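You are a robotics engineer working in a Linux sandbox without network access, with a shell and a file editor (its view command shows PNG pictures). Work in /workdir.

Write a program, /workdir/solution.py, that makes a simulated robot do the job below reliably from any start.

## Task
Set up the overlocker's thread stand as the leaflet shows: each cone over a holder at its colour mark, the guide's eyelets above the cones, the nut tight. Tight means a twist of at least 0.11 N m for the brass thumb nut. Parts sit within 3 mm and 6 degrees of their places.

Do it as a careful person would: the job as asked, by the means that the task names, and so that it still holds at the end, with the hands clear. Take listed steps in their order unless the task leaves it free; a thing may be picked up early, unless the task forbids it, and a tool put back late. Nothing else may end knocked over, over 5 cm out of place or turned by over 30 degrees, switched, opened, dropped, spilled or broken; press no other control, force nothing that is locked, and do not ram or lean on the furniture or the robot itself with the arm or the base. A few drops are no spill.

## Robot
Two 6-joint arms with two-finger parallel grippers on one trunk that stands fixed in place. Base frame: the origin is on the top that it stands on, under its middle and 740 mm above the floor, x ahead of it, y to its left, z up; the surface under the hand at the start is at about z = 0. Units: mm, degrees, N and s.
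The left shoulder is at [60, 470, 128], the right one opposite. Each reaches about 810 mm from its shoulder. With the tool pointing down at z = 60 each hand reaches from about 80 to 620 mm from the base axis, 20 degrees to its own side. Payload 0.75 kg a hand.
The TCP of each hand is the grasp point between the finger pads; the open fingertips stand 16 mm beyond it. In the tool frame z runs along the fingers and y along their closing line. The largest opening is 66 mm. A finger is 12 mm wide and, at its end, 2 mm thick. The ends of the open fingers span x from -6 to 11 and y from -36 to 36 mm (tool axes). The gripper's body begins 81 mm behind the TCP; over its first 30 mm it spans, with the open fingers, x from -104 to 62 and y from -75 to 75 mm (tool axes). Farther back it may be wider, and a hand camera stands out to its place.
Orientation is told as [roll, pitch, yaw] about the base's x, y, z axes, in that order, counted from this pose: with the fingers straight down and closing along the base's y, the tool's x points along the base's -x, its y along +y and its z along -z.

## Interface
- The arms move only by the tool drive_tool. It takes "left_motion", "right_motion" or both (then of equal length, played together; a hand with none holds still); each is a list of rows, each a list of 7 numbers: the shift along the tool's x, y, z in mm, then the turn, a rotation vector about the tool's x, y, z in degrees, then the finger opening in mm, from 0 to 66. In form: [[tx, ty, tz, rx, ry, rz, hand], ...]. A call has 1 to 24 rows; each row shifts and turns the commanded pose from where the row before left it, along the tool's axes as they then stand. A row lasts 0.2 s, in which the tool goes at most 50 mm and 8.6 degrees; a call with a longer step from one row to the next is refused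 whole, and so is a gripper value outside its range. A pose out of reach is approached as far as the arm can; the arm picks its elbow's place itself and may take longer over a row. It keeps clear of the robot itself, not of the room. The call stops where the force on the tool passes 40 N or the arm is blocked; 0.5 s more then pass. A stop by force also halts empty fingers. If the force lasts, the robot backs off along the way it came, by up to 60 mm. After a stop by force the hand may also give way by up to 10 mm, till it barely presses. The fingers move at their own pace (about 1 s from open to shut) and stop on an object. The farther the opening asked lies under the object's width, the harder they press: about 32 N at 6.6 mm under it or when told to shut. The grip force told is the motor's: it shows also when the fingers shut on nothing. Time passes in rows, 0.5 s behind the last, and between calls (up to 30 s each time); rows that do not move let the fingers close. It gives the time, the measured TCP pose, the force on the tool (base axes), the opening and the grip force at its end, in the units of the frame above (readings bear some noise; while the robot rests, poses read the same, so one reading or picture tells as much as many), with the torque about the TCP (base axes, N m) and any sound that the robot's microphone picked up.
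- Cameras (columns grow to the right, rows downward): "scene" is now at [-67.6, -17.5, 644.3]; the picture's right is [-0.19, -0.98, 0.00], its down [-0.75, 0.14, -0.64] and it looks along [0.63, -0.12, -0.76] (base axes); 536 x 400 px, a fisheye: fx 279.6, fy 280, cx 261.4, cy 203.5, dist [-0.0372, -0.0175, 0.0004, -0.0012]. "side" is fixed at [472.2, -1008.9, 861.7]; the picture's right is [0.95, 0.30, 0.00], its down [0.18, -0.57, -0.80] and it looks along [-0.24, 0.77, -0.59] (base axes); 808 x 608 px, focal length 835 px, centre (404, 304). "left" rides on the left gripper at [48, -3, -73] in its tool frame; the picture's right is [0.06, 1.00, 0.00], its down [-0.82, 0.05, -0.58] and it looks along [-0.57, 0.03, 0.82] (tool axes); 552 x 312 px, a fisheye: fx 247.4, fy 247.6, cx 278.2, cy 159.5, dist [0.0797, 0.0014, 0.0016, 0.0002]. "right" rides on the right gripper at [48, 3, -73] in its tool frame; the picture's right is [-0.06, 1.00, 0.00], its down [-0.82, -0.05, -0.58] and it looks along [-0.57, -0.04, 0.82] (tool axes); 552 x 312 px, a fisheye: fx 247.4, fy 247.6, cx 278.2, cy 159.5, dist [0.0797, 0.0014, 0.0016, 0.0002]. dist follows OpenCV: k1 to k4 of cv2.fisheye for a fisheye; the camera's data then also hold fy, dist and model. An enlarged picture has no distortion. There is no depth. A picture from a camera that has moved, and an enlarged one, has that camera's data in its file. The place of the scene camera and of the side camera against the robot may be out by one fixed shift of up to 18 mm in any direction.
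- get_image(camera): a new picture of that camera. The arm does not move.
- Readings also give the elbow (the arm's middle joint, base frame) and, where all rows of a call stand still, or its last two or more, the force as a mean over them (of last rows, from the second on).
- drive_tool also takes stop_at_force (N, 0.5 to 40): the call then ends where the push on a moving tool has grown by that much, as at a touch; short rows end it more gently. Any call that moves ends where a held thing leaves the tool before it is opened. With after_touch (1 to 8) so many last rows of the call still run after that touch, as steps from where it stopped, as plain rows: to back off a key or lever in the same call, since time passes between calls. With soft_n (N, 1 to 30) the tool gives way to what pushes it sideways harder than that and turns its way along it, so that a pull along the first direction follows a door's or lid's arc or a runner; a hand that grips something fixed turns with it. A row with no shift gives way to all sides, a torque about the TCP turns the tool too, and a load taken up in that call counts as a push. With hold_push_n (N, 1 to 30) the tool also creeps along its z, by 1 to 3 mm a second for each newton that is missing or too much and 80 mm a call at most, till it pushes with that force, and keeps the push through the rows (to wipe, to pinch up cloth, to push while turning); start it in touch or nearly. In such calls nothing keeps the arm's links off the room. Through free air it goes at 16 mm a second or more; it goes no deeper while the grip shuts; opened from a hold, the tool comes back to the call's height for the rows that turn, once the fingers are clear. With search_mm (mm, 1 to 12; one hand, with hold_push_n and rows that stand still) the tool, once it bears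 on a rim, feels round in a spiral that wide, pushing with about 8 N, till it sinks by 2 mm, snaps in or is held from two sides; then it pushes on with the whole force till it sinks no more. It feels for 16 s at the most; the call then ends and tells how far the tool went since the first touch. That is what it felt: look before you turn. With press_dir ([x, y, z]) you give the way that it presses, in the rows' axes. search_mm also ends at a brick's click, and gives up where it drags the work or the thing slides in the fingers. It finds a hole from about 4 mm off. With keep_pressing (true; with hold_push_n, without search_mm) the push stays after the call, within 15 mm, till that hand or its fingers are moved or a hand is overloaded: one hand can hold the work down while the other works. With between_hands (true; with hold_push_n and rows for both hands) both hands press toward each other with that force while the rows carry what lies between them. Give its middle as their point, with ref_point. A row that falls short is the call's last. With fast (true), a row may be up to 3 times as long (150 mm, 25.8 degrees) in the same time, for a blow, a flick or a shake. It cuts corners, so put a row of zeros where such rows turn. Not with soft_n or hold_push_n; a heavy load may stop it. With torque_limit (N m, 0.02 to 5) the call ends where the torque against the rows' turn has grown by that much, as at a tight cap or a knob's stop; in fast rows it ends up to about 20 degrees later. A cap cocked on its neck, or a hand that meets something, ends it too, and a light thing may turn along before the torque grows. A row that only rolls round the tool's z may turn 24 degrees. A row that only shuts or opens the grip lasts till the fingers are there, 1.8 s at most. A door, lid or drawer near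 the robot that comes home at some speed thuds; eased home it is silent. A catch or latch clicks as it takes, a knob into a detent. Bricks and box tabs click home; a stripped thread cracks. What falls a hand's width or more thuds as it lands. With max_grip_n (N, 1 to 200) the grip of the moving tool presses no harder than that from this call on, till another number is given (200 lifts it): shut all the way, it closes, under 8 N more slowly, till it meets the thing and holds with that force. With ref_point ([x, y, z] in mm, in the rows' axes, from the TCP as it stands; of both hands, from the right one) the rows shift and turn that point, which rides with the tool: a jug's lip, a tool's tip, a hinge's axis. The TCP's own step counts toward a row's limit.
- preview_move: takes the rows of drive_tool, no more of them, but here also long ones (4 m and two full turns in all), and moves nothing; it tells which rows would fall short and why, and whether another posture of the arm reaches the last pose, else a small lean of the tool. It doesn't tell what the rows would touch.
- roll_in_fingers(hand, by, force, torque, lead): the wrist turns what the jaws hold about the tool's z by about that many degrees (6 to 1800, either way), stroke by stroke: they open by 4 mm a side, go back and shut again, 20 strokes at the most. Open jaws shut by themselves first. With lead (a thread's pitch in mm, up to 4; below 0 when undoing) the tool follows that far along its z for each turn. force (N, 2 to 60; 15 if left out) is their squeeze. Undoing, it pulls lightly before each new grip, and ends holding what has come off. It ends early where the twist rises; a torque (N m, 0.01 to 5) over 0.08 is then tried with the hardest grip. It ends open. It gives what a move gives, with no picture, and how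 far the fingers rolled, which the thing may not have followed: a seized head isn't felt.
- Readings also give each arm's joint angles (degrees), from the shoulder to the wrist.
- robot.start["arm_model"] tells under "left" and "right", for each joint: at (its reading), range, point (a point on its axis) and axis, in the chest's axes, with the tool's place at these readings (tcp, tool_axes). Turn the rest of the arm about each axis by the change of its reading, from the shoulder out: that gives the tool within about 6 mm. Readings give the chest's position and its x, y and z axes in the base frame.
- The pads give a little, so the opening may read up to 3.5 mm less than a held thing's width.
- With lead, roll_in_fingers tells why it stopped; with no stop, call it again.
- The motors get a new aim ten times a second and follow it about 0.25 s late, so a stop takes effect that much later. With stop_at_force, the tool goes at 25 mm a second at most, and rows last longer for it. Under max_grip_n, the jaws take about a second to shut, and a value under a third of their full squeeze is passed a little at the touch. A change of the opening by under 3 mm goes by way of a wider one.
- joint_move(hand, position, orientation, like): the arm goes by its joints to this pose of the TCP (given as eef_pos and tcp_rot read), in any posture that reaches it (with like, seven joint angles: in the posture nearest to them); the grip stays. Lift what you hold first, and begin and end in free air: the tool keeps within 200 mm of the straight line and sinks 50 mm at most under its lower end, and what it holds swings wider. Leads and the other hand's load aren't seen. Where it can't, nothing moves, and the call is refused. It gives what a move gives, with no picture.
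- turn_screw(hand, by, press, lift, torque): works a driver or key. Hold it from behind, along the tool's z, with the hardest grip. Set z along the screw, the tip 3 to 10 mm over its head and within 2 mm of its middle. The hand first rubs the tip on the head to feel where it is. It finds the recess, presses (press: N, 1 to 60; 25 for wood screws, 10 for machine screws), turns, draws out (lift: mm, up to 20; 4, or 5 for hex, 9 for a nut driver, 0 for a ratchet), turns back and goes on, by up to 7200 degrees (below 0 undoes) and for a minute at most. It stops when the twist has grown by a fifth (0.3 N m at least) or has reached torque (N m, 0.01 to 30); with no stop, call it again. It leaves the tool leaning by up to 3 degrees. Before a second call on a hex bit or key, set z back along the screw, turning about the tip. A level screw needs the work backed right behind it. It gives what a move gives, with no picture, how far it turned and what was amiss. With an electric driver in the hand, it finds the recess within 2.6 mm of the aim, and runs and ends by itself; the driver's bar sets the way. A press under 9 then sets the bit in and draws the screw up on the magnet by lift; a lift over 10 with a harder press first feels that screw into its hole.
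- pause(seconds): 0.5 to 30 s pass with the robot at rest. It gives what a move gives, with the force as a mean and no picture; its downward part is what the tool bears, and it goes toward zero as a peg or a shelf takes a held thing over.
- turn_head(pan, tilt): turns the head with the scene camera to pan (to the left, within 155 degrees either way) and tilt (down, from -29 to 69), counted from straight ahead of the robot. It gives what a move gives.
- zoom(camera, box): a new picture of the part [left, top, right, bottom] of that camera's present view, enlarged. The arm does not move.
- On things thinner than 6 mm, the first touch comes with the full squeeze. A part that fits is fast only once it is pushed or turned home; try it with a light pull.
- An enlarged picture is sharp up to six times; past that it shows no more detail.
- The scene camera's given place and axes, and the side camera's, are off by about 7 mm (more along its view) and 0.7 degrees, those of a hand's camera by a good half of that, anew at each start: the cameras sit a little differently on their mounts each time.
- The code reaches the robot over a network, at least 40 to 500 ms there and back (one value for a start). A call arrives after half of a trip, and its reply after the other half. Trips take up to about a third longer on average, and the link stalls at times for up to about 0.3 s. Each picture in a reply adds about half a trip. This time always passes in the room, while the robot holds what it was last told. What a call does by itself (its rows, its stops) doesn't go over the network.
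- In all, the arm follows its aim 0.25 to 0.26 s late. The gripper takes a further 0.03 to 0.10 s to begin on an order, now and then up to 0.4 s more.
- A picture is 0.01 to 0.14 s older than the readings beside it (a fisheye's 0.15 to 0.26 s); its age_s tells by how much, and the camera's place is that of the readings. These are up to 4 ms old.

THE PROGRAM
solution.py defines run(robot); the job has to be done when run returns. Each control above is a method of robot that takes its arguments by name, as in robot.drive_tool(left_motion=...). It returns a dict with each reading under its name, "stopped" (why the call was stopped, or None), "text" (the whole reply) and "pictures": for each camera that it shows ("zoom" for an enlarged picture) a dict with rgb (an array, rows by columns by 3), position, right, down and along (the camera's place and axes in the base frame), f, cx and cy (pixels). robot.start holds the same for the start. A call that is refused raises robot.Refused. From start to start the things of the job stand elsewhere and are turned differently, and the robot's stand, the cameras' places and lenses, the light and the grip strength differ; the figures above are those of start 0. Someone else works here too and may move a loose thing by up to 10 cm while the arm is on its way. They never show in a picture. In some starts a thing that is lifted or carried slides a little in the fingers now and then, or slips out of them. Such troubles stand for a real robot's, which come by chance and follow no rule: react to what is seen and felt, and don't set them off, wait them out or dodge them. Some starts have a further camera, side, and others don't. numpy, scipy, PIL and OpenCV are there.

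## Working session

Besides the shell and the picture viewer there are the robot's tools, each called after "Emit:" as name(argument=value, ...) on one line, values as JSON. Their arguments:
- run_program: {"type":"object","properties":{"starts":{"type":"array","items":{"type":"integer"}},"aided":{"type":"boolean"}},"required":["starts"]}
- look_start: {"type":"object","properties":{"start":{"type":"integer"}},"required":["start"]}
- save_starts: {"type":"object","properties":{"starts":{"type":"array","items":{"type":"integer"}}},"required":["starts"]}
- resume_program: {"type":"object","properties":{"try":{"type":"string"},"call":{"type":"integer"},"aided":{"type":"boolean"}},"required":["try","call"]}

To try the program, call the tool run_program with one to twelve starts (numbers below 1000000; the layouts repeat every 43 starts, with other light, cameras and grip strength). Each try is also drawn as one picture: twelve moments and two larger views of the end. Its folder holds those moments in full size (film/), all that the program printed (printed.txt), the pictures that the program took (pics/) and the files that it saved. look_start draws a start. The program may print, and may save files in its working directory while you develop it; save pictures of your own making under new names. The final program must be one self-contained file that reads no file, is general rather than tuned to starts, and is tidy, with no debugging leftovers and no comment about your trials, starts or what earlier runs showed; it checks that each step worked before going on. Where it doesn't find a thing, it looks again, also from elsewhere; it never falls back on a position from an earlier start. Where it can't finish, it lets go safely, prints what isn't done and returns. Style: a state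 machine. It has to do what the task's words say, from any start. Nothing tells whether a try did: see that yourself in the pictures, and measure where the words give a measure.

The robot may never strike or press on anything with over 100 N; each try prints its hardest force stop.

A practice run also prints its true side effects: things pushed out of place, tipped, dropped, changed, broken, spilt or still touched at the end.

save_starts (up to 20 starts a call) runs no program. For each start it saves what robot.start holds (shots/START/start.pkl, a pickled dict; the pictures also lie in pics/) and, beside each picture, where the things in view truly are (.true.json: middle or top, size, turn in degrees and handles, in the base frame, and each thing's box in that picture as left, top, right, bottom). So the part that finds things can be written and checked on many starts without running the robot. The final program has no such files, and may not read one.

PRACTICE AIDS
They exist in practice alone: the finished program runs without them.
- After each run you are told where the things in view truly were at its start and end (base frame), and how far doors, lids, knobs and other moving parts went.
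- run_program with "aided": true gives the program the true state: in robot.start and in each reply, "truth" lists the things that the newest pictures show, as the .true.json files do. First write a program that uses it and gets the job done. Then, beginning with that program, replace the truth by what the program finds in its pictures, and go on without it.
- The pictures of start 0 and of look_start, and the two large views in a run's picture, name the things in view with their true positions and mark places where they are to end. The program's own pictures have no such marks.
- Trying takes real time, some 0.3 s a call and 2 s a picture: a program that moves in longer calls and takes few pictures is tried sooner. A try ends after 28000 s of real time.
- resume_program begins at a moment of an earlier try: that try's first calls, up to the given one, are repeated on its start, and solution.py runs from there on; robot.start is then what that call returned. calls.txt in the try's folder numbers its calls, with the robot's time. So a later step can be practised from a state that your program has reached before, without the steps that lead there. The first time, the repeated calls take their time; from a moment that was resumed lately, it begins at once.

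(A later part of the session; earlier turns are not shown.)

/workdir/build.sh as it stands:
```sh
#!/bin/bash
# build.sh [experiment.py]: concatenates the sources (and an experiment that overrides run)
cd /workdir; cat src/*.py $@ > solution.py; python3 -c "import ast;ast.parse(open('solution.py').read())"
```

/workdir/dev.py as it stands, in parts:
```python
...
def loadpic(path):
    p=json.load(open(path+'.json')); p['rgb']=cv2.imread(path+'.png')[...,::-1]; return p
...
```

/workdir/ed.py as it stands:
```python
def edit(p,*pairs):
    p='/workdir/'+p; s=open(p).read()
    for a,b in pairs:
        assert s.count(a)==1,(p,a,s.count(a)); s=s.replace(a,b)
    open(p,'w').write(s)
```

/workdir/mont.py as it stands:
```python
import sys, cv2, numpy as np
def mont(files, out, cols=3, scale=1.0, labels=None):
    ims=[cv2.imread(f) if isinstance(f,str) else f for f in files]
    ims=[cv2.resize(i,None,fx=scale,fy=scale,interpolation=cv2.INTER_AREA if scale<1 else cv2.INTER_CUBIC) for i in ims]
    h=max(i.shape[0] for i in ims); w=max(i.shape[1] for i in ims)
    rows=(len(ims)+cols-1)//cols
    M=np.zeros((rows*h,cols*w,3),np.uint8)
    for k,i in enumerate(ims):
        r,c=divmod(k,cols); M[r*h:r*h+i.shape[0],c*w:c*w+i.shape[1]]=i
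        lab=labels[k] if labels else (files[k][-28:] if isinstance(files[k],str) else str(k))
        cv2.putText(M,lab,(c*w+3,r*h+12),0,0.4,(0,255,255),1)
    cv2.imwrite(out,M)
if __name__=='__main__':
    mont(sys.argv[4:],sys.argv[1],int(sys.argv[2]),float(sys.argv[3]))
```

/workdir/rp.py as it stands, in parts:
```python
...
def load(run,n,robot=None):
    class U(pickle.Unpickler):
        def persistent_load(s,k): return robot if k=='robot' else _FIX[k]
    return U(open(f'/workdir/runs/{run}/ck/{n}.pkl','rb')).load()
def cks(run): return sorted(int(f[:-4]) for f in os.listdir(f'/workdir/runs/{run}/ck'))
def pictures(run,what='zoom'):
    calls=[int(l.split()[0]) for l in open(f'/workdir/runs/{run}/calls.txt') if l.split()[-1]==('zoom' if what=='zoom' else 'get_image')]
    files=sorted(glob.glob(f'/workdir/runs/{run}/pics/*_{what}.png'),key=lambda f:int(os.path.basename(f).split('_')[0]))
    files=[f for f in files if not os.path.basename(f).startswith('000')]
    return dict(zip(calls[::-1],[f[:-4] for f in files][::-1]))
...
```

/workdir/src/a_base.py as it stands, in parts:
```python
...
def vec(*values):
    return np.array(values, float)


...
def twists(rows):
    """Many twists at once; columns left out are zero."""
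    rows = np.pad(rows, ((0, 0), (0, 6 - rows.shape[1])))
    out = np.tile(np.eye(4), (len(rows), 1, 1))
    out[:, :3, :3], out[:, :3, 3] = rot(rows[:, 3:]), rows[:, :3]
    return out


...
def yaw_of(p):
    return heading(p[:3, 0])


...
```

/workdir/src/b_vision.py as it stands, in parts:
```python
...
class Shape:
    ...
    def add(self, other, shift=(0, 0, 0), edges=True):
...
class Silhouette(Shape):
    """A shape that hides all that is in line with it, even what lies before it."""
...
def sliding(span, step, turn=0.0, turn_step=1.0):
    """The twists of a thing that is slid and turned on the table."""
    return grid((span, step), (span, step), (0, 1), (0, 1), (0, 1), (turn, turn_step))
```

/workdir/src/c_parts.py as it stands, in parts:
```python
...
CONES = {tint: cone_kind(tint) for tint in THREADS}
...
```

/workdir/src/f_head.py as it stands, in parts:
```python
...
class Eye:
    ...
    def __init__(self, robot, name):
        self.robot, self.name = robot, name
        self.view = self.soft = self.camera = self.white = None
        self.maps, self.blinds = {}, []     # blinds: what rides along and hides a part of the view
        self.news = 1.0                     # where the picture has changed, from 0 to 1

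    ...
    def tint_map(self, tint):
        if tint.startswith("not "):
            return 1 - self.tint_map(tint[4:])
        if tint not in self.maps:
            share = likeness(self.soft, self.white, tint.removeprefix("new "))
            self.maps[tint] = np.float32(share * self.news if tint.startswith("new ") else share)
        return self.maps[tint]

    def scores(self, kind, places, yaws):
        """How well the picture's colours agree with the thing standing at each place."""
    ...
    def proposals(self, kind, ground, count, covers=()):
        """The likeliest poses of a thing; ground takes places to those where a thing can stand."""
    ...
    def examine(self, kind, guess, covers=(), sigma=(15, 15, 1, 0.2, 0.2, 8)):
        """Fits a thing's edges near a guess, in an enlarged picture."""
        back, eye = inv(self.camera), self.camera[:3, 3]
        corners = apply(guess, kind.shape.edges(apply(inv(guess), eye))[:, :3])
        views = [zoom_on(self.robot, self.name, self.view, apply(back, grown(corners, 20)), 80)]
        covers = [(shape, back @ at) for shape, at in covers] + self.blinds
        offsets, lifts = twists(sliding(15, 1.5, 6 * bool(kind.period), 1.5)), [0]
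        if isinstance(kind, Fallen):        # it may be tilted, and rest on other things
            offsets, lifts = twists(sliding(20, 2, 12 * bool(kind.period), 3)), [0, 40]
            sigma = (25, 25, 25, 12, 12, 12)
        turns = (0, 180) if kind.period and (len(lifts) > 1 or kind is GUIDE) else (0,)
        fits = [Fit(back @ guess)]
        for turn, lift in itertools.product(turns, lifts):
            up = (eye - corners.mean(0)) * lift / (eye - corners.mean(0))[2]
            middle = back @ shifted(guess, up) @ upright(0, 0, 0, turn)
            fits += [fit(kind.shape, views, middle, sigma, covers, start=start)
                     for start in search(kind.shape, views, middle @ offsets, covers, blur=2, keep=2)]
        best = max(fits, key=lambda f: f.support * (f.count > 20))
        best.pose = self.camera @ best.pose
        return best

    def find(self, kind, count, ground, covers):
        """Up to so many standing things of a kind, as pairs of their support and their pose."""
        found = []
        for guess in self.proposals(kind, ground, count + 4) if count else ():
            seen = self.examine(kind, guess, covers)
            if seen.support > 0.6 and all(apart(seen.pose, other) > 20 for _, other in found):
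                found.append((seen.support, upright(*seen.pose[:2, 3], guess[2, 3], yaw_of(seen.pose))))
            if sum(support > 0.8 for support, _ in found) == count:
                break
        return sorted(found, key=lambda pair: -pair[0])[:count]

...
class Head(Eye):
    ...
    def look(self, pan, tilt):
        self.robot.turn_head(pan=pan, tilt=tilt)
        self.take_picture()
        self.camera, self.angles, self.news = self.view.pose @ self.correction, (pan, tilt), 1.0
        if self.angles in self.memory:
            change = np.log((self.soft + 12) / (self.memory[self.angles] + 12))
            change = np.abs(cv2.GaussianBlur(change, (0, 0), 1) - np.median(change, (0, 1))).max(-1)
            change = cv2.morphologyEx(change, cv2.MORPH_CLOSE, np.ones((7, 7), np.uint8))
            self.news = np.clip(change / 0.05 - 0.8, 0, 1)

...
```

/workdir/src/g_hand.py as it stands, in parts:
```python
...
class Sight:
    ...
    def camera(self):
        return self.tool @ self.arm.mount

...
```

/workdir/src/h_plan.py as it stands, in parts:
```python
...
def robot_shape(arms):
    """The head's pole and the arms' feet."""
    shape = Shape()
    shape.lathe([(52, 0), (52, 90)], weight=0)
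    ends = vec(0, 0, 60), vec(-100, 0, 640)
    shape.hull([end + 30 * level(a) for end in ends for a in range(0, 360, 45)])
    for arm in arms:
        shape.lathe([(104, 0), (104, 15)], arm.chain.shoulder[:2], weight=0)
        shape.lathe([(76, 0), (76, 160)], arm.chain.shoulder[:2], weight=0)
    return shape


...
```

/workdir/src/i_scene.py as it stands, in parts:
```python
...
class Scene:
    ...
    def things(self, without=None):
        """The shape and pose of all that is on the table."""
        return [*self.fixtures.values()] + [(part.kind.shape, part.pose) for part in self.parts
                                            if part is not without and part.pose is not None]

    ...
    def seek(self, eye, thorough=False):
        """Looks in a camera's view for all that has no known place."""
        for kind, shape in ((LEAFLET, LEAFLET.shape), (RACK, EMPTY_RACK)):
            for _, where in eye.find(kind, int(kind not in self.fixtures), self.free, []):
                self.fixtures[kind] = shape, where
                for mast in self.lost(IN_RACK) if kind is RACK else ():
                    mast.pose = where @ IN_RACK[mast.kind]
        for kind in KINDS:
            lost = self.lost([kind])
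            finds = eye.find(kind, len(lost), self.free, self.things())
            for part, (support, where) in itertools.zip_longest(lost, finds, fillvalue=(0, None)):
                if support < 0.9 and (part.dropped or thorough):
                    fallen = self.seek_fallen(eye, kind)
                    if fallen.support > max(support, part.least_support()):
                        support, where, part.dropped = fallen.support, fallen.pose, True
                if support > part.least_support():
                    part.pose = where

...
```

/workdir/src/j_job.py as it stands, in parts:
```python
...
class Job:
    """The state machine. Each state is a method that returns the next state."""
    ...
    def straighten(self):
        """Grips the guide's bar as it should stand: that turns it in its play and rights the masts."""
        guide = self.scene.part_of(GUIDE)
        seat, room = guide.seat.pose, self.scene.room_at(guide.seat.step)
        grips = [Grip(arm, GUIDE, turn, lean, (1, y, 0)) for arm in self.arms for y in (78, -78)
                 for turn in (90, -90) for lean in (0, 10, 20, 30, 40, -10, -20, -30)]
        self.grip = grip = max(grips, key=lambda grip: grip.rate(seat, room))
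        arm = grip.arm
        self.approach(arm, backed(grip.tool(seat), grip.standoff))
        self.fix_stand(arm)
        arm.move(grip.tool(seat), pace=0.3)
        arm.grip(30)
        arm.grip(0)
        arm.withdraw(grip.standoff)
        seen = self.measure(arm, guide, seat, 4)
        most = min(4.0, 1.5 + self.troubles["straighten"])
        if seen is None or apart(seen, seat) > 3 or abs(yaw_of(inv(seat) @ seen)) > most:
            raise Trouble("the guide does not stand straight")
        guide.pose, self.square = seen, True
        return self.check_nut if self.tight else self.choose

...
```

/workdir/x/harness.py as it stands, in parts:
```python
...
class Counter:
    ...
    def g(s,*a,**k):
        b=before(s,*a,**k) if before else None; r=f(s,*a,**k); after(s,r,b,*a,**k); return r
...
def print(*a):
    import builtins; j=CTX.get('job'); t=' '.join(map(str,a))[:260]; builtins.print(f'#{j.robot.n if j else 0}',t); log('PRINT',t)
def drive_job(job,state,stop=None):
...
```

```bash
cd /workdir && cat t50.py | head -50; cat dev.py; cat lv.py; cat ed.py
```

```text
# Monte Carlo: can a lying part be rescued?
from t30 import *
import random
def showr(t):
    return '-' if not t.grip else f"{t.grip.arm.hand[0]} lean{t.grip.lean} turn{t.grip.turn} pin{t.grip.pinch.round()} sc{t.score:.2f} goal{t.goal[:3,3].round()} up{t.goal[2,2]:.2f}"
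if __name__=='__main__':
    arms,W,fixed,parts=layout(6)
    k=CONES['red']; p=[q for q in parts if q[0] is k][0]; print(p[1][:3,3],W[:3,3])
    room=Room(fixed+[(q[0].shape,q[1]) for q in parts if q is not p and q[0] is not HOLDER and q[0] not in CONES.values()])
    for yaw in (-89,0,89,180):
        where=upright(184,-367,0,yaw)@k.resting(rot(Y_AXIS*k.lying))
        for it in range(4):
            t0=time.time(); t=plan_rescue(k,any_grips(arms,k,where,room),where,W,room); print(yaw,showr(t),f'{time.time()-t0:.1f}s',flush=True)
            if not t.grip or t.goal[2,2]>.99: break
            where=t.goal
import glob,pickle,json,sys
for _f in sorted(glob.glob('/workdir/src/*.py')):
    exec(compile(open(_f).read(),_f,'exec'))
from mont import mont
np.set_printoptions(precision=2,suppress=True,linewidth=170)
def draw(view,items,covers=(),scale=1):
    im=cv2.resize(view.rgb[...,::-1].astype(np.uint8),None,fx=scale,fy=scale,interpolation=cv2.INTER_CUBIC)
    for k,(sh,w) in enumerate(items):
        rows,_=visible_edges(sh,w,covers,1.5)
        if not len(rows): continue
        px=view.project(apply(w,rows[:,:3]))
        for p in px[view.contains(px,0)]:
            p=(p+.5)*scale-.5
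            cv2.circle(im,(int(p[0]*16),int(p[1]*16)),10,[(0,255,0),(255,0,255),(255,255,0)][k%3],-1,cv2.LINE_AA,4)
    return im
def loadpic(path):
    p=json.load(open(path+'.json')); p['rgb']=cv2.imread(path+'.png')[...,::-1]; return p
def mkview(d):
    v=View.__new__(View); v.__dict__.update(d); return v
def gam(im,g=.7): return np.clip(255*(np.asarray(im)/255.)**g,0,255).astype(np.uint8)
from dev import *
def shape_of(n): 
    if n.startswith('mate'): return MATES[GUIDE if 'guide' in n else NUT]
    return CONES[n[2:]].shape if n.startswith('sc') else globals()[n[1:]].shape if n[0]=='s' else globals()[n]
def views(run): return pickle.load(open(f'/workdir/runs/{run}/views.pkl','rb'))
def vw(d):
    v=mkview(d['view']); v.rgb=v.rgb.astype(np.float32); v.tones=cv2.GaussianBlur(v.rgb,(0,0),.7)+24; return v
if __name__=='__main__':
    V={d['n']:d for d in views(sys.argv[1])}; ims=[]
    for a in sys.argv[2:]:
        d=V[int(a.rstrip('r'))]; v=vw(d); v.rgb=gam(v.rgb,.75).astype(np.float32)
        im=draw(v,[] if a[-1]=='r' else [(shape_of(d['name']),inv(d['cam'])@d['pose'])],[(finger_solids(d['opening']),inv(d['mount']))]); ims.append(cv2.resize(im,(500,500),interpolation=cv2.INTER_AREA))
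    while len(ims)%3: ims.append(0*ims[0])
    cv2.imwrite('/workdir/v/lv.png',np.vstack([np.hstack(ims[i:i+3]) for i in range(0,len(ims),3)])); print(im.shape)
def edit(p,*pairs):
    p='/workdir/'+p; s=open(p).read()
    for a,b in pairs:
        assert s.count(a)==1,(p,a,s.count(a)); s=s.replace(a,b)
    open(p,'w').write(s)
```

```bash
cd /workdir && python3 - <<'E'
from ed import edit
edit('src/f_head.py',("self.news = np.clip(change / 0.05 - 0.8, 0, 1)","self.news = np.clip(change / 0.05 - 0.8, 0.45, 1)"),
("where the picture has changed, from 0 to 1","1 where the picture has changed, else less"))
edit('src/j_job.py',('min(4.0, 1.5 + self.troubles["straighten"])','min(4.0, 1.1 + 0.5 * self.troubles["straighten"])'))
E
grep -n -E "straighten|GUIDE" runs/034_start*/log.txt | grep -A1 -E "straighten" | grep -E "find" | head -40; ls runs/034_start5/ck | sort -n | tr '\n' ' '; echo; ls runs/034_start23/ck | sort -n | tr '\n' ' '; grep -n -B3 -A25 "PRINT carry" runs/034_start5/log.txt | cut -c1-160
```

```text
runs/034_start10/log.txt:413:   find#629 sGUIDE 0.81 n449 [ 0.8  -0.53  0.15  0.01 -0.12 -0.2 ]
runs/034_start10/log.txt:434:   find#675 sGUIDE 0.82 n450 [ 0.83  0.3  -0.03  0.04 -0.14 -0.11]
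runs/034_start11/log.txt:446:   find#691 sGUIDE 0.83 n456 [ 0.74  0.29  0.34  0.06 -0.25 -0.62]
runs/034_start11/log.txt:468:   find#742 sGUIDE 0.84 n463 [ 0.29  0.39  0.49  0.08 -0.3  -0.22]
runs/034_start12/log.txt:492:   find#697 sGUIDE 0.75 n418 [ 0.77  0.25  0.72 -0.01 -0.2  -0.45]
runs/034_start12/log.txt:513:   find#743 sGUIDE 0.73 n400 [ 0.24  0.5   0.31 -0.03 -0.2   0.75]
runs/034_start14/log.txt:469:   find#742 sGUIDE 0.81 n447 [ 0.42 -0.37  0.47  0.09 -0.29 -0.13]
runs/034_start14/log.txt:490:   find#788 sGUIDE 0.82 n451 [ 0.75 -0.37  0.19  0.08 -0.2  -0.05]
runs/034_start17/log.txt:469:   find#687 sGUIDE 0.84 n462 [ 1.05  0.35  0.43  0.08 -0.11  0.16]
runs/034_start17/log.txt:490:   find#733 sGUIDE 0.83 n481 [ 1.02  0.05  0.07  0.06 -0.1   0.46]
runs/034_start23/log.txt:521:   find#798 sGUIDE 0.85 n470 [ 1.26  0.46  0.77 -0.24 -0.07 -0.16]
runs/034_start23/log.txt:543:   find#849 sGUIDE 0.87 n484 [ 0.75  0.08  0.11 -0.04 -0.19 -0.32]
runs/034_start27/log.txt:432:   find#665 sGUIDE 0.75 n416 [ 0.61 -0.27  0.71  0.04 -0.06 -0.33]
runs/034_start27/log.txt:456:   find#718 sGUIDE 0.72 n405 [ 0.48 -0.37  0.43 -0.05 -0.1   0.44]
runs/034_start29/log.txt:523:   find#766 sGUIDE 0.78 n432 [ 1.25 -0.21  0.4   0.05 -0.07  0.04]
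runs/034_start29/log.txt:544:   find#812 sGUIDE 0.77 n442 [ 0.94  0.49  0.42 -0.03 -0.11  0.52]
runs/034_start5/log.txt:482:   find#755 sGUIDE 0.75 n422 [ 0.28  0.36  0.26  0.11 -0.2  -0.23]
runs/034_start5/log.txt:504:   find#806 sGUIDE 0.76 n423 [ 0.44  0.72 -0.08  0.13 -0.14 -0.29]
runs/034_start7/log.txt:458:   find#675 sGUIDE 0.83 n458 [ 0.83 -0.88  1.06 -0.06 -0.3  -0.22]
runs/034_start7/log.txt:480:   find#726 sGUIDE 0.84 n463 [ 0.39  0.36  0.22 -0.02 -0.29  0.06]
runs/034_start8/log.txt:446:   find#684 sGUIDE 0.85 n482 [ 0.66  0.3   0.21  0.08 -0.15 -0.61]
runs/034_start8/log.txt:468:   find#735 sGUIDE 0.89 n487 [ 0.93 -0.56  0.2   0.08 -0.1  -0.24]
runs/034_start9/log.txt:451:   find#664 sGUIDE 0.83 n461 [ 0.9  -0.12  0.07 -0.06 -0.04 -0.43]
runs/034_start9/log.txt:472:   find#710 sGUIDE 0.87 n485 [ 0.55 -0.1  -0.03 -0.04 -0.26 -1.  ]
62.pkl 74.pkl 88.pkl 96.pkl 107.pkl 121.pkl 129.pkl 140.pkl 154.pkl 161.pkl 172.pkl 186.pkl 193.pkl 214.pkl 217.pkl 236.pkl 244.pkl 258.pkl 282.pkl 289.pkl 301.pkl 317.pkl 345.pkl 351.pkl 364.pkl 381.pkl 393.pkl 407.pkl 419.pkl 456.pkl 463.pkl 474.pkl 499.pkl 506.pkl 519.pkl 534.pkl 540.pkl 551.pkl 568.pkl 574.pkl 588.pkl 614.pkl 620.pkl 633.pkl 648.pkl 654.pkl 742.pkl 755.pkl 793.pkl 808.pkl 
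66.pkl 77.pkl 97.pkl 104.pkl 116.pkl 133.pkl 141.pkl 155.pkl 173.pkl 181.pkl 192.pkl 206.pkl 213.pkl 229.pkl 244.pkl 257.pkl 280.pkl 287.pkl 298.pkl 312.pkl 336.pkl 340.pkl 350.pkl 364.pkl 375.pkl 401.pkl 408.pkl 422.pkl 446.pkl 453.pkl 459.pkl 468.pkl 479.pkl 508.pkl 515.pkl 528.pkl 542.pkl 555.pkl 572.pkl 578.pkl 595.pkl 616.pkl 622.pkl 634.pkl 655.pkl 661.pkl 672.pkl 691.pkl 697.pkl 785.pkl 798.pkl 836.pkl 851.pkl 219-   move#300 r 1 [ 210. -377.  126.] err [-0.3 -0.2 -0.4] slack 364 g 44.4
220-#300 t526 r552 carry
221-   !! 301 drive_tool stopped in row 10 (right hand): the held thing left the tool; the commanded pose is now the measured one []
222:PRINT carry: stopped in row 10 (right hand): the held thing left the tool; the commanded pose is now the measured one
223-#301 t531 r558 recover
224-   move#307 r 1 [ 223. -362.  265.] err [-0.4 -0.6 -1.1] slack 234 g 16.1
225-   move#308 r 1 [ 219. -365.  293.] err [-0.2 -0.1 -1.3] slack 209 g 66.0
226-#308 t541 r566 survey
227-   move#309 r 3 [ 295. -520.  250.] err [-0.4  0.3 -0.6] slack 202 g 66.0
228-#311 t545 r569 take_stock
229-   scene finds#317 cblack [(0.63, 85.0, -605.0, 0.0, -76)]
230-   scene fallen#317 cblack 0.00
231-#317 t545 r582 choose
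232-#317 t545 r582 search
233-   scene finds#324 cblack [(0.61, 78.0, -573.0, 0.0, -76)]
234-   scene fallen#324 cblack 0.00
235-   scene finds#331 cblack [(0.61, 233.0, -428.0, 0.0, -58)]
236-   scene fallen#345 cblack 0.88 [ 223. -393.   26.] axis [ 0.04 -0.97  0.24]
237-#345 t561 r666 choose
238-#345 t561 r672 fetch cblack right lean -54 turn 150 from [ 223. -393.   26.] to [ 220. -350.    0.] RELAY axis [ 0.04 -0.97  0.24] -> [0. 0. 1.] pinch [ 0. 
239-   move#347 r 3 [ 252. -472.  102.] err [-0.9 -1.  -0.7] slack 292 g 66.0
240-   find#349 scblack 0.49 n189 [ 0.29  3.29 -1.11  5.34 -1.19  0.05]
241-   find#351 scblack 0.54 n195 [ 1.22  2.65 -1.07 -9.28  0.12  0.32]
242-PRINT fetch: the black cone is not where it was
243-#351 t605 r686 recover
244-   move#354 r 1 [ 257. -480.  118.] err [ 1.5 -0.4  0.7] slack 275 g 66.0
245-   move#355 r 1 [ 270. -492.  144.] err [ 1.  -0.5 -0.6] slack 249 g 66.0
246-#355 t612 r690 survey
247-   move#356 r 3 [ 295. -520.  250.] err [0.  0.3 1. ] slack 201 g 66.0
```

```bash
cd /workdir && cat > t60.py <<'E'
from rp import *
def head_at(run,ck,call):
    job,_=load(run,ck); h=job.head; h.memory={k:v.astype(np.float32) for k,v in h.memory.items()}
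    P=pictures(run,'scene')
    class R:
        def turn_head(s,**k): pass
        def get_image(s,camera): return {'pictures':{camera:loadpic(path)}}
    calls=[l.split() for l in open(f'/workdir/runs/{run}/calls.txt')]
    files=sorted(glob.glob(f'/workdir/runs/{run}/pics/*_scene.png'),key=lambda f:int(os.path.basename(f).split('_')[0]))[1:]
    gi=[int(c[0]) for c in calls if c[-1]=='get_image']
    path=files[gi.index(max(g for g in gi if g<=call))][:-4]
    h.robot=R(); h.look(0,56); return job,h
if __name__=='__main__':
  ims=[]
  for run,ck,k in (('034_start5',317,'black'),('034_start23',312,'teal')):
    job,h=head_at(run,ck,ck); kind=CONES[k]; sc=job.scene
    known=[sc.robot_body]+sc.things()[len(sc.fixtures):]
    masks=[(Silhouette().add(s,edges=False),at) for s,at in known]
    for i,f in enumerate(kind.fallen):
        print(run,i,[(*g[:3,3].round().tolist(),round(yaw_of(g)),round(float(h.scores(f,g[None,:3,3],vec(yaw_of(g)))[0]),2)) for g in h.proposals(f,sc.floor,2,masks+[*sc.fixtures.values()])])
    ims.append(np.hstack([h.view.rgb[...,::-1],np.dstack([h.tint_map('new '+k)*255]*3)]))
  cv2.imwrite('v/t60.png',np.vstack(ims))
E
python3 t60.py
```

```text
034_start5 0 []
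034_start5 1 []
034_start5 2 []
034_start5 3 []
034_start5 4 []
034_start5 5 []
034_start5 6 []
034_start23 0 []
034_start23 1 []
034_start23 2 []
034_start23 3 []
034_start23 4 []
034_start23 5 []
034_start23 6 [][ WARN:0@3.970] global loadsave.cpp:1063 imwrite_ Unsupported depth image for selected encoder is fallbacked to CV_8U.
```

View /workdir/v/t60.png

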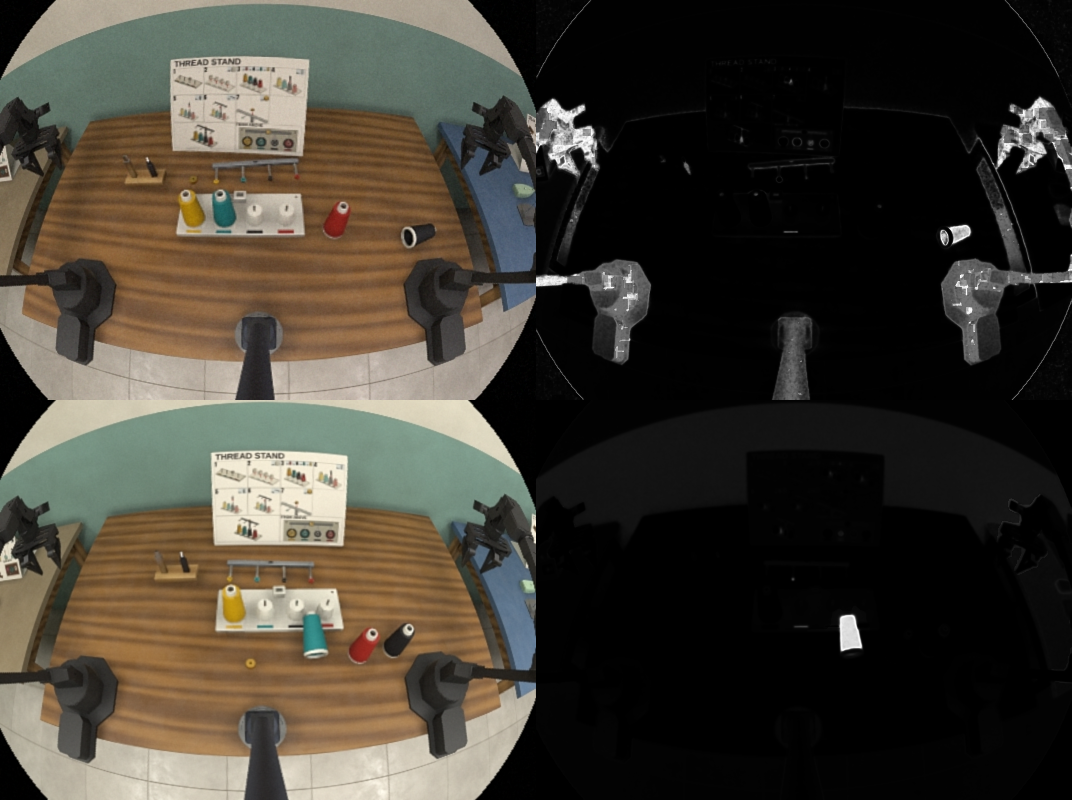

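```bash
cd /workdir && cat > t61.py <<'E'
from t60 import *
for run,ck,k in (('034_start5',317,'black'),('034_start23',312,'teal')):
    job,h=head_at(run,ck,ck); kind=CONES[k]; sc=job.scene
    eye=h.camera[:3,3]; print(eye,[float((n@eye-d).max().round(1)) for n,d in sc.robot_body[0].solids])
    for i,f in enumerate(kind.fallen):
        print(run,i,[(*g[:3,3].round().tolist(),round(yaw_of(g)),round(float(h.scores(f,g[None,:3,3],vec(yaw_of(g)))[0]),2)) for g in h.proposals(f,sc.floor,2,[])])
E
python3 t61.py; python3 - <<'E'
import json,glob
for s in range(0,30,3):
    f=glob.glob(f'/workdir/shots/{s}/**/*scene.json',recursive=True)
    f=[x for x in f if 'true' not in x]
    print(s,json.load(open(f[0]))['position'])
E
```

```text
[-70.06  -0.97 632.9 ] [542.9, -0.8, 617.9, 472.9, 617.9, 472.9]
034_start5 0 [(220.0, -450.0, 0.0, -57, 0.79), (220.0, -395.0, 0.0, -54, 0.61)]
034_start5 1 [(255.0, -465.0, 0.0, -80, 0.82), (240.0, -420.0, 0.0, 110, 0.72)]
034_start5 2 [(245.0, -445.0, 0.0, 100, 0.9), (230.0, -400.0, 0.0, 120, 0.62)]
034_start5 3 [(250.0, -460.0, 0.0, -70, 0.85), (230.0, -410.0, 0.0, 100, 0.81)]
034_start5 4 [(225.0, -465.0, 0.0, 140, 0.85), (235.0, -415.0, 0.0, 120, 0.78)]
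034_start5 5 [(230.0, -415.0, 0.0, 130, 0.84), (210.0, -370.0, 0.0, 120, 0.79)]
034_start5 6 [(230.0, -470.0, 0.0, -90, 0.85), (200.0, -415.0, 0.0, -60, 0.78)]
[-69.71  -0.29 632.09] [542.1, -0.9, 617.1, 472.1, 617.1, 472.1]
034_start23 0 [(210.0, -130.0, 0.0, -25, 0.86), (260.0, -130.0, 0.0, -21, 0.8)]
034_start23 1 [(245.0, -120.0, 0.0, -170, 0.87), (290.0, -135.0, 16.0, -30, 0.52)]
034_start23 2 [(245.0, -140.0, 0.0, 0, 0.89), (205.0, -115.0, 0.0, 140, 0.7)]
034_start23 3 [(225.0, -120.0, 0.0, -160, 0.87), (270.0, -125.0, 16.0, -30, 0.69)]
034_start23 4 [(235.0, -135.0, 0.0, 0, 0.88), (195.0, -110.0, 0.0, 140, 0.79)]
034_start23 5 [(225.0, -135.0, 0.0, 10, 0.87), (185.0, -105.0, 0.0, 140, 0.84)]
034_start23 6 [(230.0, -115.0, 0.0, -160, 0.87), (270.0, -135.0, 16.0, -10, 0.7)]
0 [-67.6, -17.5, 644.3]
3 [-70.7, -5.6, 638.8]
6 [-65.7, 10.1, 645.5]
9 [-98.2, -21.3, 617.8]
12 [-57.6, -37.8, 670.0]
15 [-70.5, 9.4, 639.3]
18 [-96.4, -15.5, 617.8]
21 [-94.7, 2.3, 617.7]
24 [-87.7, -3.8, 622.7]
27 [-65.3, -20.9, 648.3]
```

```bash
cd /workdir && python3 - <<'E'
from ed import edit
edit('src/h_plan.py',("ends = vec(0, 0, 60), vec(-100, 0, 640)","ends = vec(0, 0, 60), vec(-72, 0, 480)"))
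edit('src/f_head.py',("twists(sliding(20, 2, 12 * bool(kind.period), 3)), [0, 40]","twists(sliding(28, 2, 12 * bool(kind.period), 3)), [0, 40]"),
("np.clip(change / 0.05 - 0.8, 0.45, 1)","np.clip(change / 0.05 - 0.8, 0.3, 1)"))
E
cat > x/fixbody.py <<'E'

_begin=begin
def run(robot):
    CTX['views']=True
    job,state=_begin(robot); job.scene.robot_body=(robot_shape(job.arms),np.eye(4))
    n0=job.robot.n; _rel=Job.release
    def release(s):
        r=_rel(s); CTX['stop']=bool(s.seat); return r
    Job.release=release
    drive_job(job,state)
E
./build.sh x/harness.py x/fixbody.py; echo /workdir/runs/034_start5/ck/301.pkl > resume.txt
```

```text
(no output)
```

Emit:
resume_program(try="034_start5", call=301)

```text
start 5: the program ran to its end; ended at 680 s after 88 calls; force stops 0; side effects: none; picture: runs/035_start5/film.png
truly, at the start (base frame, mm): white cone holder middle [113.0, 281.0, 20.0], turned 122.0 degrees; white cone holder middle [235.0, 441.0, 20.0], turned 15.0 degrees; white cone holder middle [240.0, 300.0, 20.0], turned -36.0 degrees; white cone holder middle [321.0, 328.0, 20.0], turned 135.0 degrees; yellow thread cone middle [390.0, -295.0, 55.0], turned -60.0 degrees; teal thread cone middle [166.0, -210.0, 55.0], turned -112.0 degrees; black thread cone middle [209.0, -383.0, 55.0], turned -53.0 degrees; red thread cone middle [272.0, -195.0, 55.0], turned 72.0 degrees; silver lower mast middle [440.0, 385.0, 59.0], turned -90.0 degrees; black upper mast middle [440.0, 315.0, 53.0], turned -90.0 degrees; grey thread guide middle [462.0, 9.0, 7.0], turned -86.0 degrees; brass thumb nut middle [431.0, 193.0, 6.0], turned -150.0 degrees; leaflet middle [638.0, 68.0, 133.0], turned -94.0 degrees
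truly, at the end (base frame, mm): white cone holder middle [295.0, 88.0, 36.0], turned 141.0 degrees; white cone holder middle [295.0, 167.0, 36.0], turned -30.0 degrees; white cone holder middle [296.0, -67.0, 36.0], turned -59.0 degrees; white cone holder middle [295.0, 10.0, 36.0], turned 69.0 degrees; yellow thread cone middle [295.0, 169.0, 71.0], turned -35.0 degrees; teal thread cone middle [295.0, 87.0, 71.0], turned -112.0 degrees; black thread cone middle [294.0, 9.0, 71.0], turned -84.0 degrees; red thread cone middle [272.0, -195.0, 55.0], turned 72.0 degrees; silver lower mast middle [440.0, 385.0, 59.0], turned -90.0 degrees; black upper mast middle [440.0, 315.0, 53.0], turned -90.0 degrees; grey thread guide middle [462.0, 9.0, 7.0], turned -86.0 degrees; brass thumb nut middle [431.0, 193.0, 6.0], turned -150.0 degrees; leaflet middle [638.0, 68.0, 133.0], turned -94.0 degrees
#389 end t680 calls 389 seated 6 troubles {}
```

```bash
cd /workdir && cut -c1-190 runs/035_start5/log.txt | head -50
```

```text
#301 t0 r0 recover
   move#307 r 1 [ 223. -362.  265.] err [-0.3 -0.4 -0.5] slack 233 g 16.1
   move#308 r 1 [ 219. -365.  294.] err [-0.1 -0.2 -1.2] slack 209 g 66.0
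#308 t541 r7 survey
   move#309 r 3 [ 295. -520.  250.] err [-0.1  0.2 -0.6] slack 202 g 66.0
#311 t545 r12 take_stock
   scene finds#317 cblack [(0.61, 76.0, 580.0, 0.0, 77)]
   scene fallen#320 cblack 0.99 [ 223. -392.   29.] axis [ 0.22 -0.97 -0.09]
#320 t545 r28 choose
#320 t545 r28 fetch cblack right lean -63 turn 165 from [ 223. -392.   29.] to [ 220. -400.    0.] RELAY axis [ 0.22 -0.97 -0.09] -> [0. 0. 1.] pinch [ 0.  0. 84.]
   move#322 r 3 [ 264. -501.   76.] err [-0.5 -0.4 -0.5] slack 284 g 66.0
   find#324 scblack 0.92 n290 [ 0.05  3.09  0.08  0.28 -0.17  7.4 ]
   move#325 r 2 [ 250. -477.   40.] err [ 0.4 -1.3  0.8] slack 338 g 66.0
   creep True calls 2 [ 4.69 -3.31  9.03] -> [ 1.75 -0.76  2.64]
   lower 2.6 [ 245.6 -475.    30.8] F [-0.9  0.   5.1] g 66.0
   move#330 r 1 [ 245. -475.   63.] err [ 0.5 -0.4  0.2] slack 328 g 44.2
#330 t576 r48 carry
   move#332 r 3 [ 229. -396.  100.] err [ 0.4  0.1 -0.1] slack 237 g 43.7
#332 t584 r60 align
   find#334 scblack 0.98 n292 [ 4.4   1.01 -0.07  1.01 -2.13  0.93]
   stand False [0. 0. 0. 0. 0. 0.]
#336 t589 r68 set_down
   move#337 r 1 [ 231. -396.   91.] err [-0.6  0.1 -0.6] slack 241 g 43.7
   lower 8.3 [ 3.62 -1.44 -0.24 -0.53 -1.26 -0.06] F [ 2.6  1.8 18.6] g 43.4
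#338 t593 r74 release
   move#341 r 1 [ 245. -390.   95.] err [ 0.9 -0.6 -0.4] slack 221 g 59.5
   move#342 r 1 [ 275. -380.  110.] err [ 0.5 -0.9 -0.2] slack 188 g 66.0
#342 t600 r80 survey
   move#343 r 3 [ 295. -520.  250.] err [-0.6 -0.4  0.8] slack 202 g 66.0
#345 t606 r87 take_stock
#346 t606 r89 choose
#346 t606 r89 fetch cblack right lean 10 turn 165 from [ 220. -400.    0.] to [294.  16.  16.] 
   move#348 r 3 [ 212. -403.  149.] err [-0.   0.5 -0.5] slack 350 g 66.0
   find#350 scblack 1.00 n325 [ 2.7  -1.19  0.39 -0.05  0.2  -0.98]
   move#351 r 2 [ 219. -400.  103.] err [-0.1  0.3  0.5] slack 390 g 66.0
   creep True calls 2 [1.5  0.92 8.61] -> [ 0.26 -0.2   2.33]
   lower 2.3 [ 218.2 -400.6   95.8] F [-2.1  0.9  8.1] g 66.0
   move#356 r 1 [ 218. -401.  127.] err [-0.3 -0.2  0.2] slack 365 g 43.4
#356 t625 r105 carry
   move#358 r 3 [294.  17. 185.] err [ 0.2 -1.4 -2.1] slack 42 g 43.4
#358 t634 r116 align
   find#360 scblack 0.94 n281 [-1.21  0.28  0.16  0.03  0.37 -1.51]
   stand True [-0.48 -0.15 -0.1   0.05  0.04  0.08]
#362 t639 r123 insert
   move#363 r 1 [294.  17. 185.] err [ 0.8 -0.8  1.6] slack 40 g 43.4
   move#364 r 1 [294.  16. 178.] err [ 0.1 -0.4 -1.2] slack 47 g 43.4
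   creep True calls 6 [ 0.15 -0.13  5.81] -> [ 0.01 -0.23  2.92]
   lower 10.9 [-0.89  0.75 67.27 -0.3  -0.43  0.12] F [ -6.3 -15.1  -4.2] g 43.4
   move#372 r 1 [294.  17. 117.] err [1.2 0.4 1.3] slack 69 g 43.4
   creep False calls 12 [1.59 1.7  7.31] -> [ 0.41 -0.23  1.57]
```

```bash
cd /workdir && python3 - <<'E'
from ed import edit
edit('src/f_head.py',("self.proposals(kind, ground, count + 4) if count","self.proposals(kind, ground, count + 4, covers) if count"))
edit('src/i_scene.py',("finds = eye.find(kind, len(lost), self.free, self.things())","finds = eye.find(kind, len(lost), self.free, [self.robot_body] + self.things())"))
E
./build.sh x/harness.py x/drop.py
```

```text
(no output)
```

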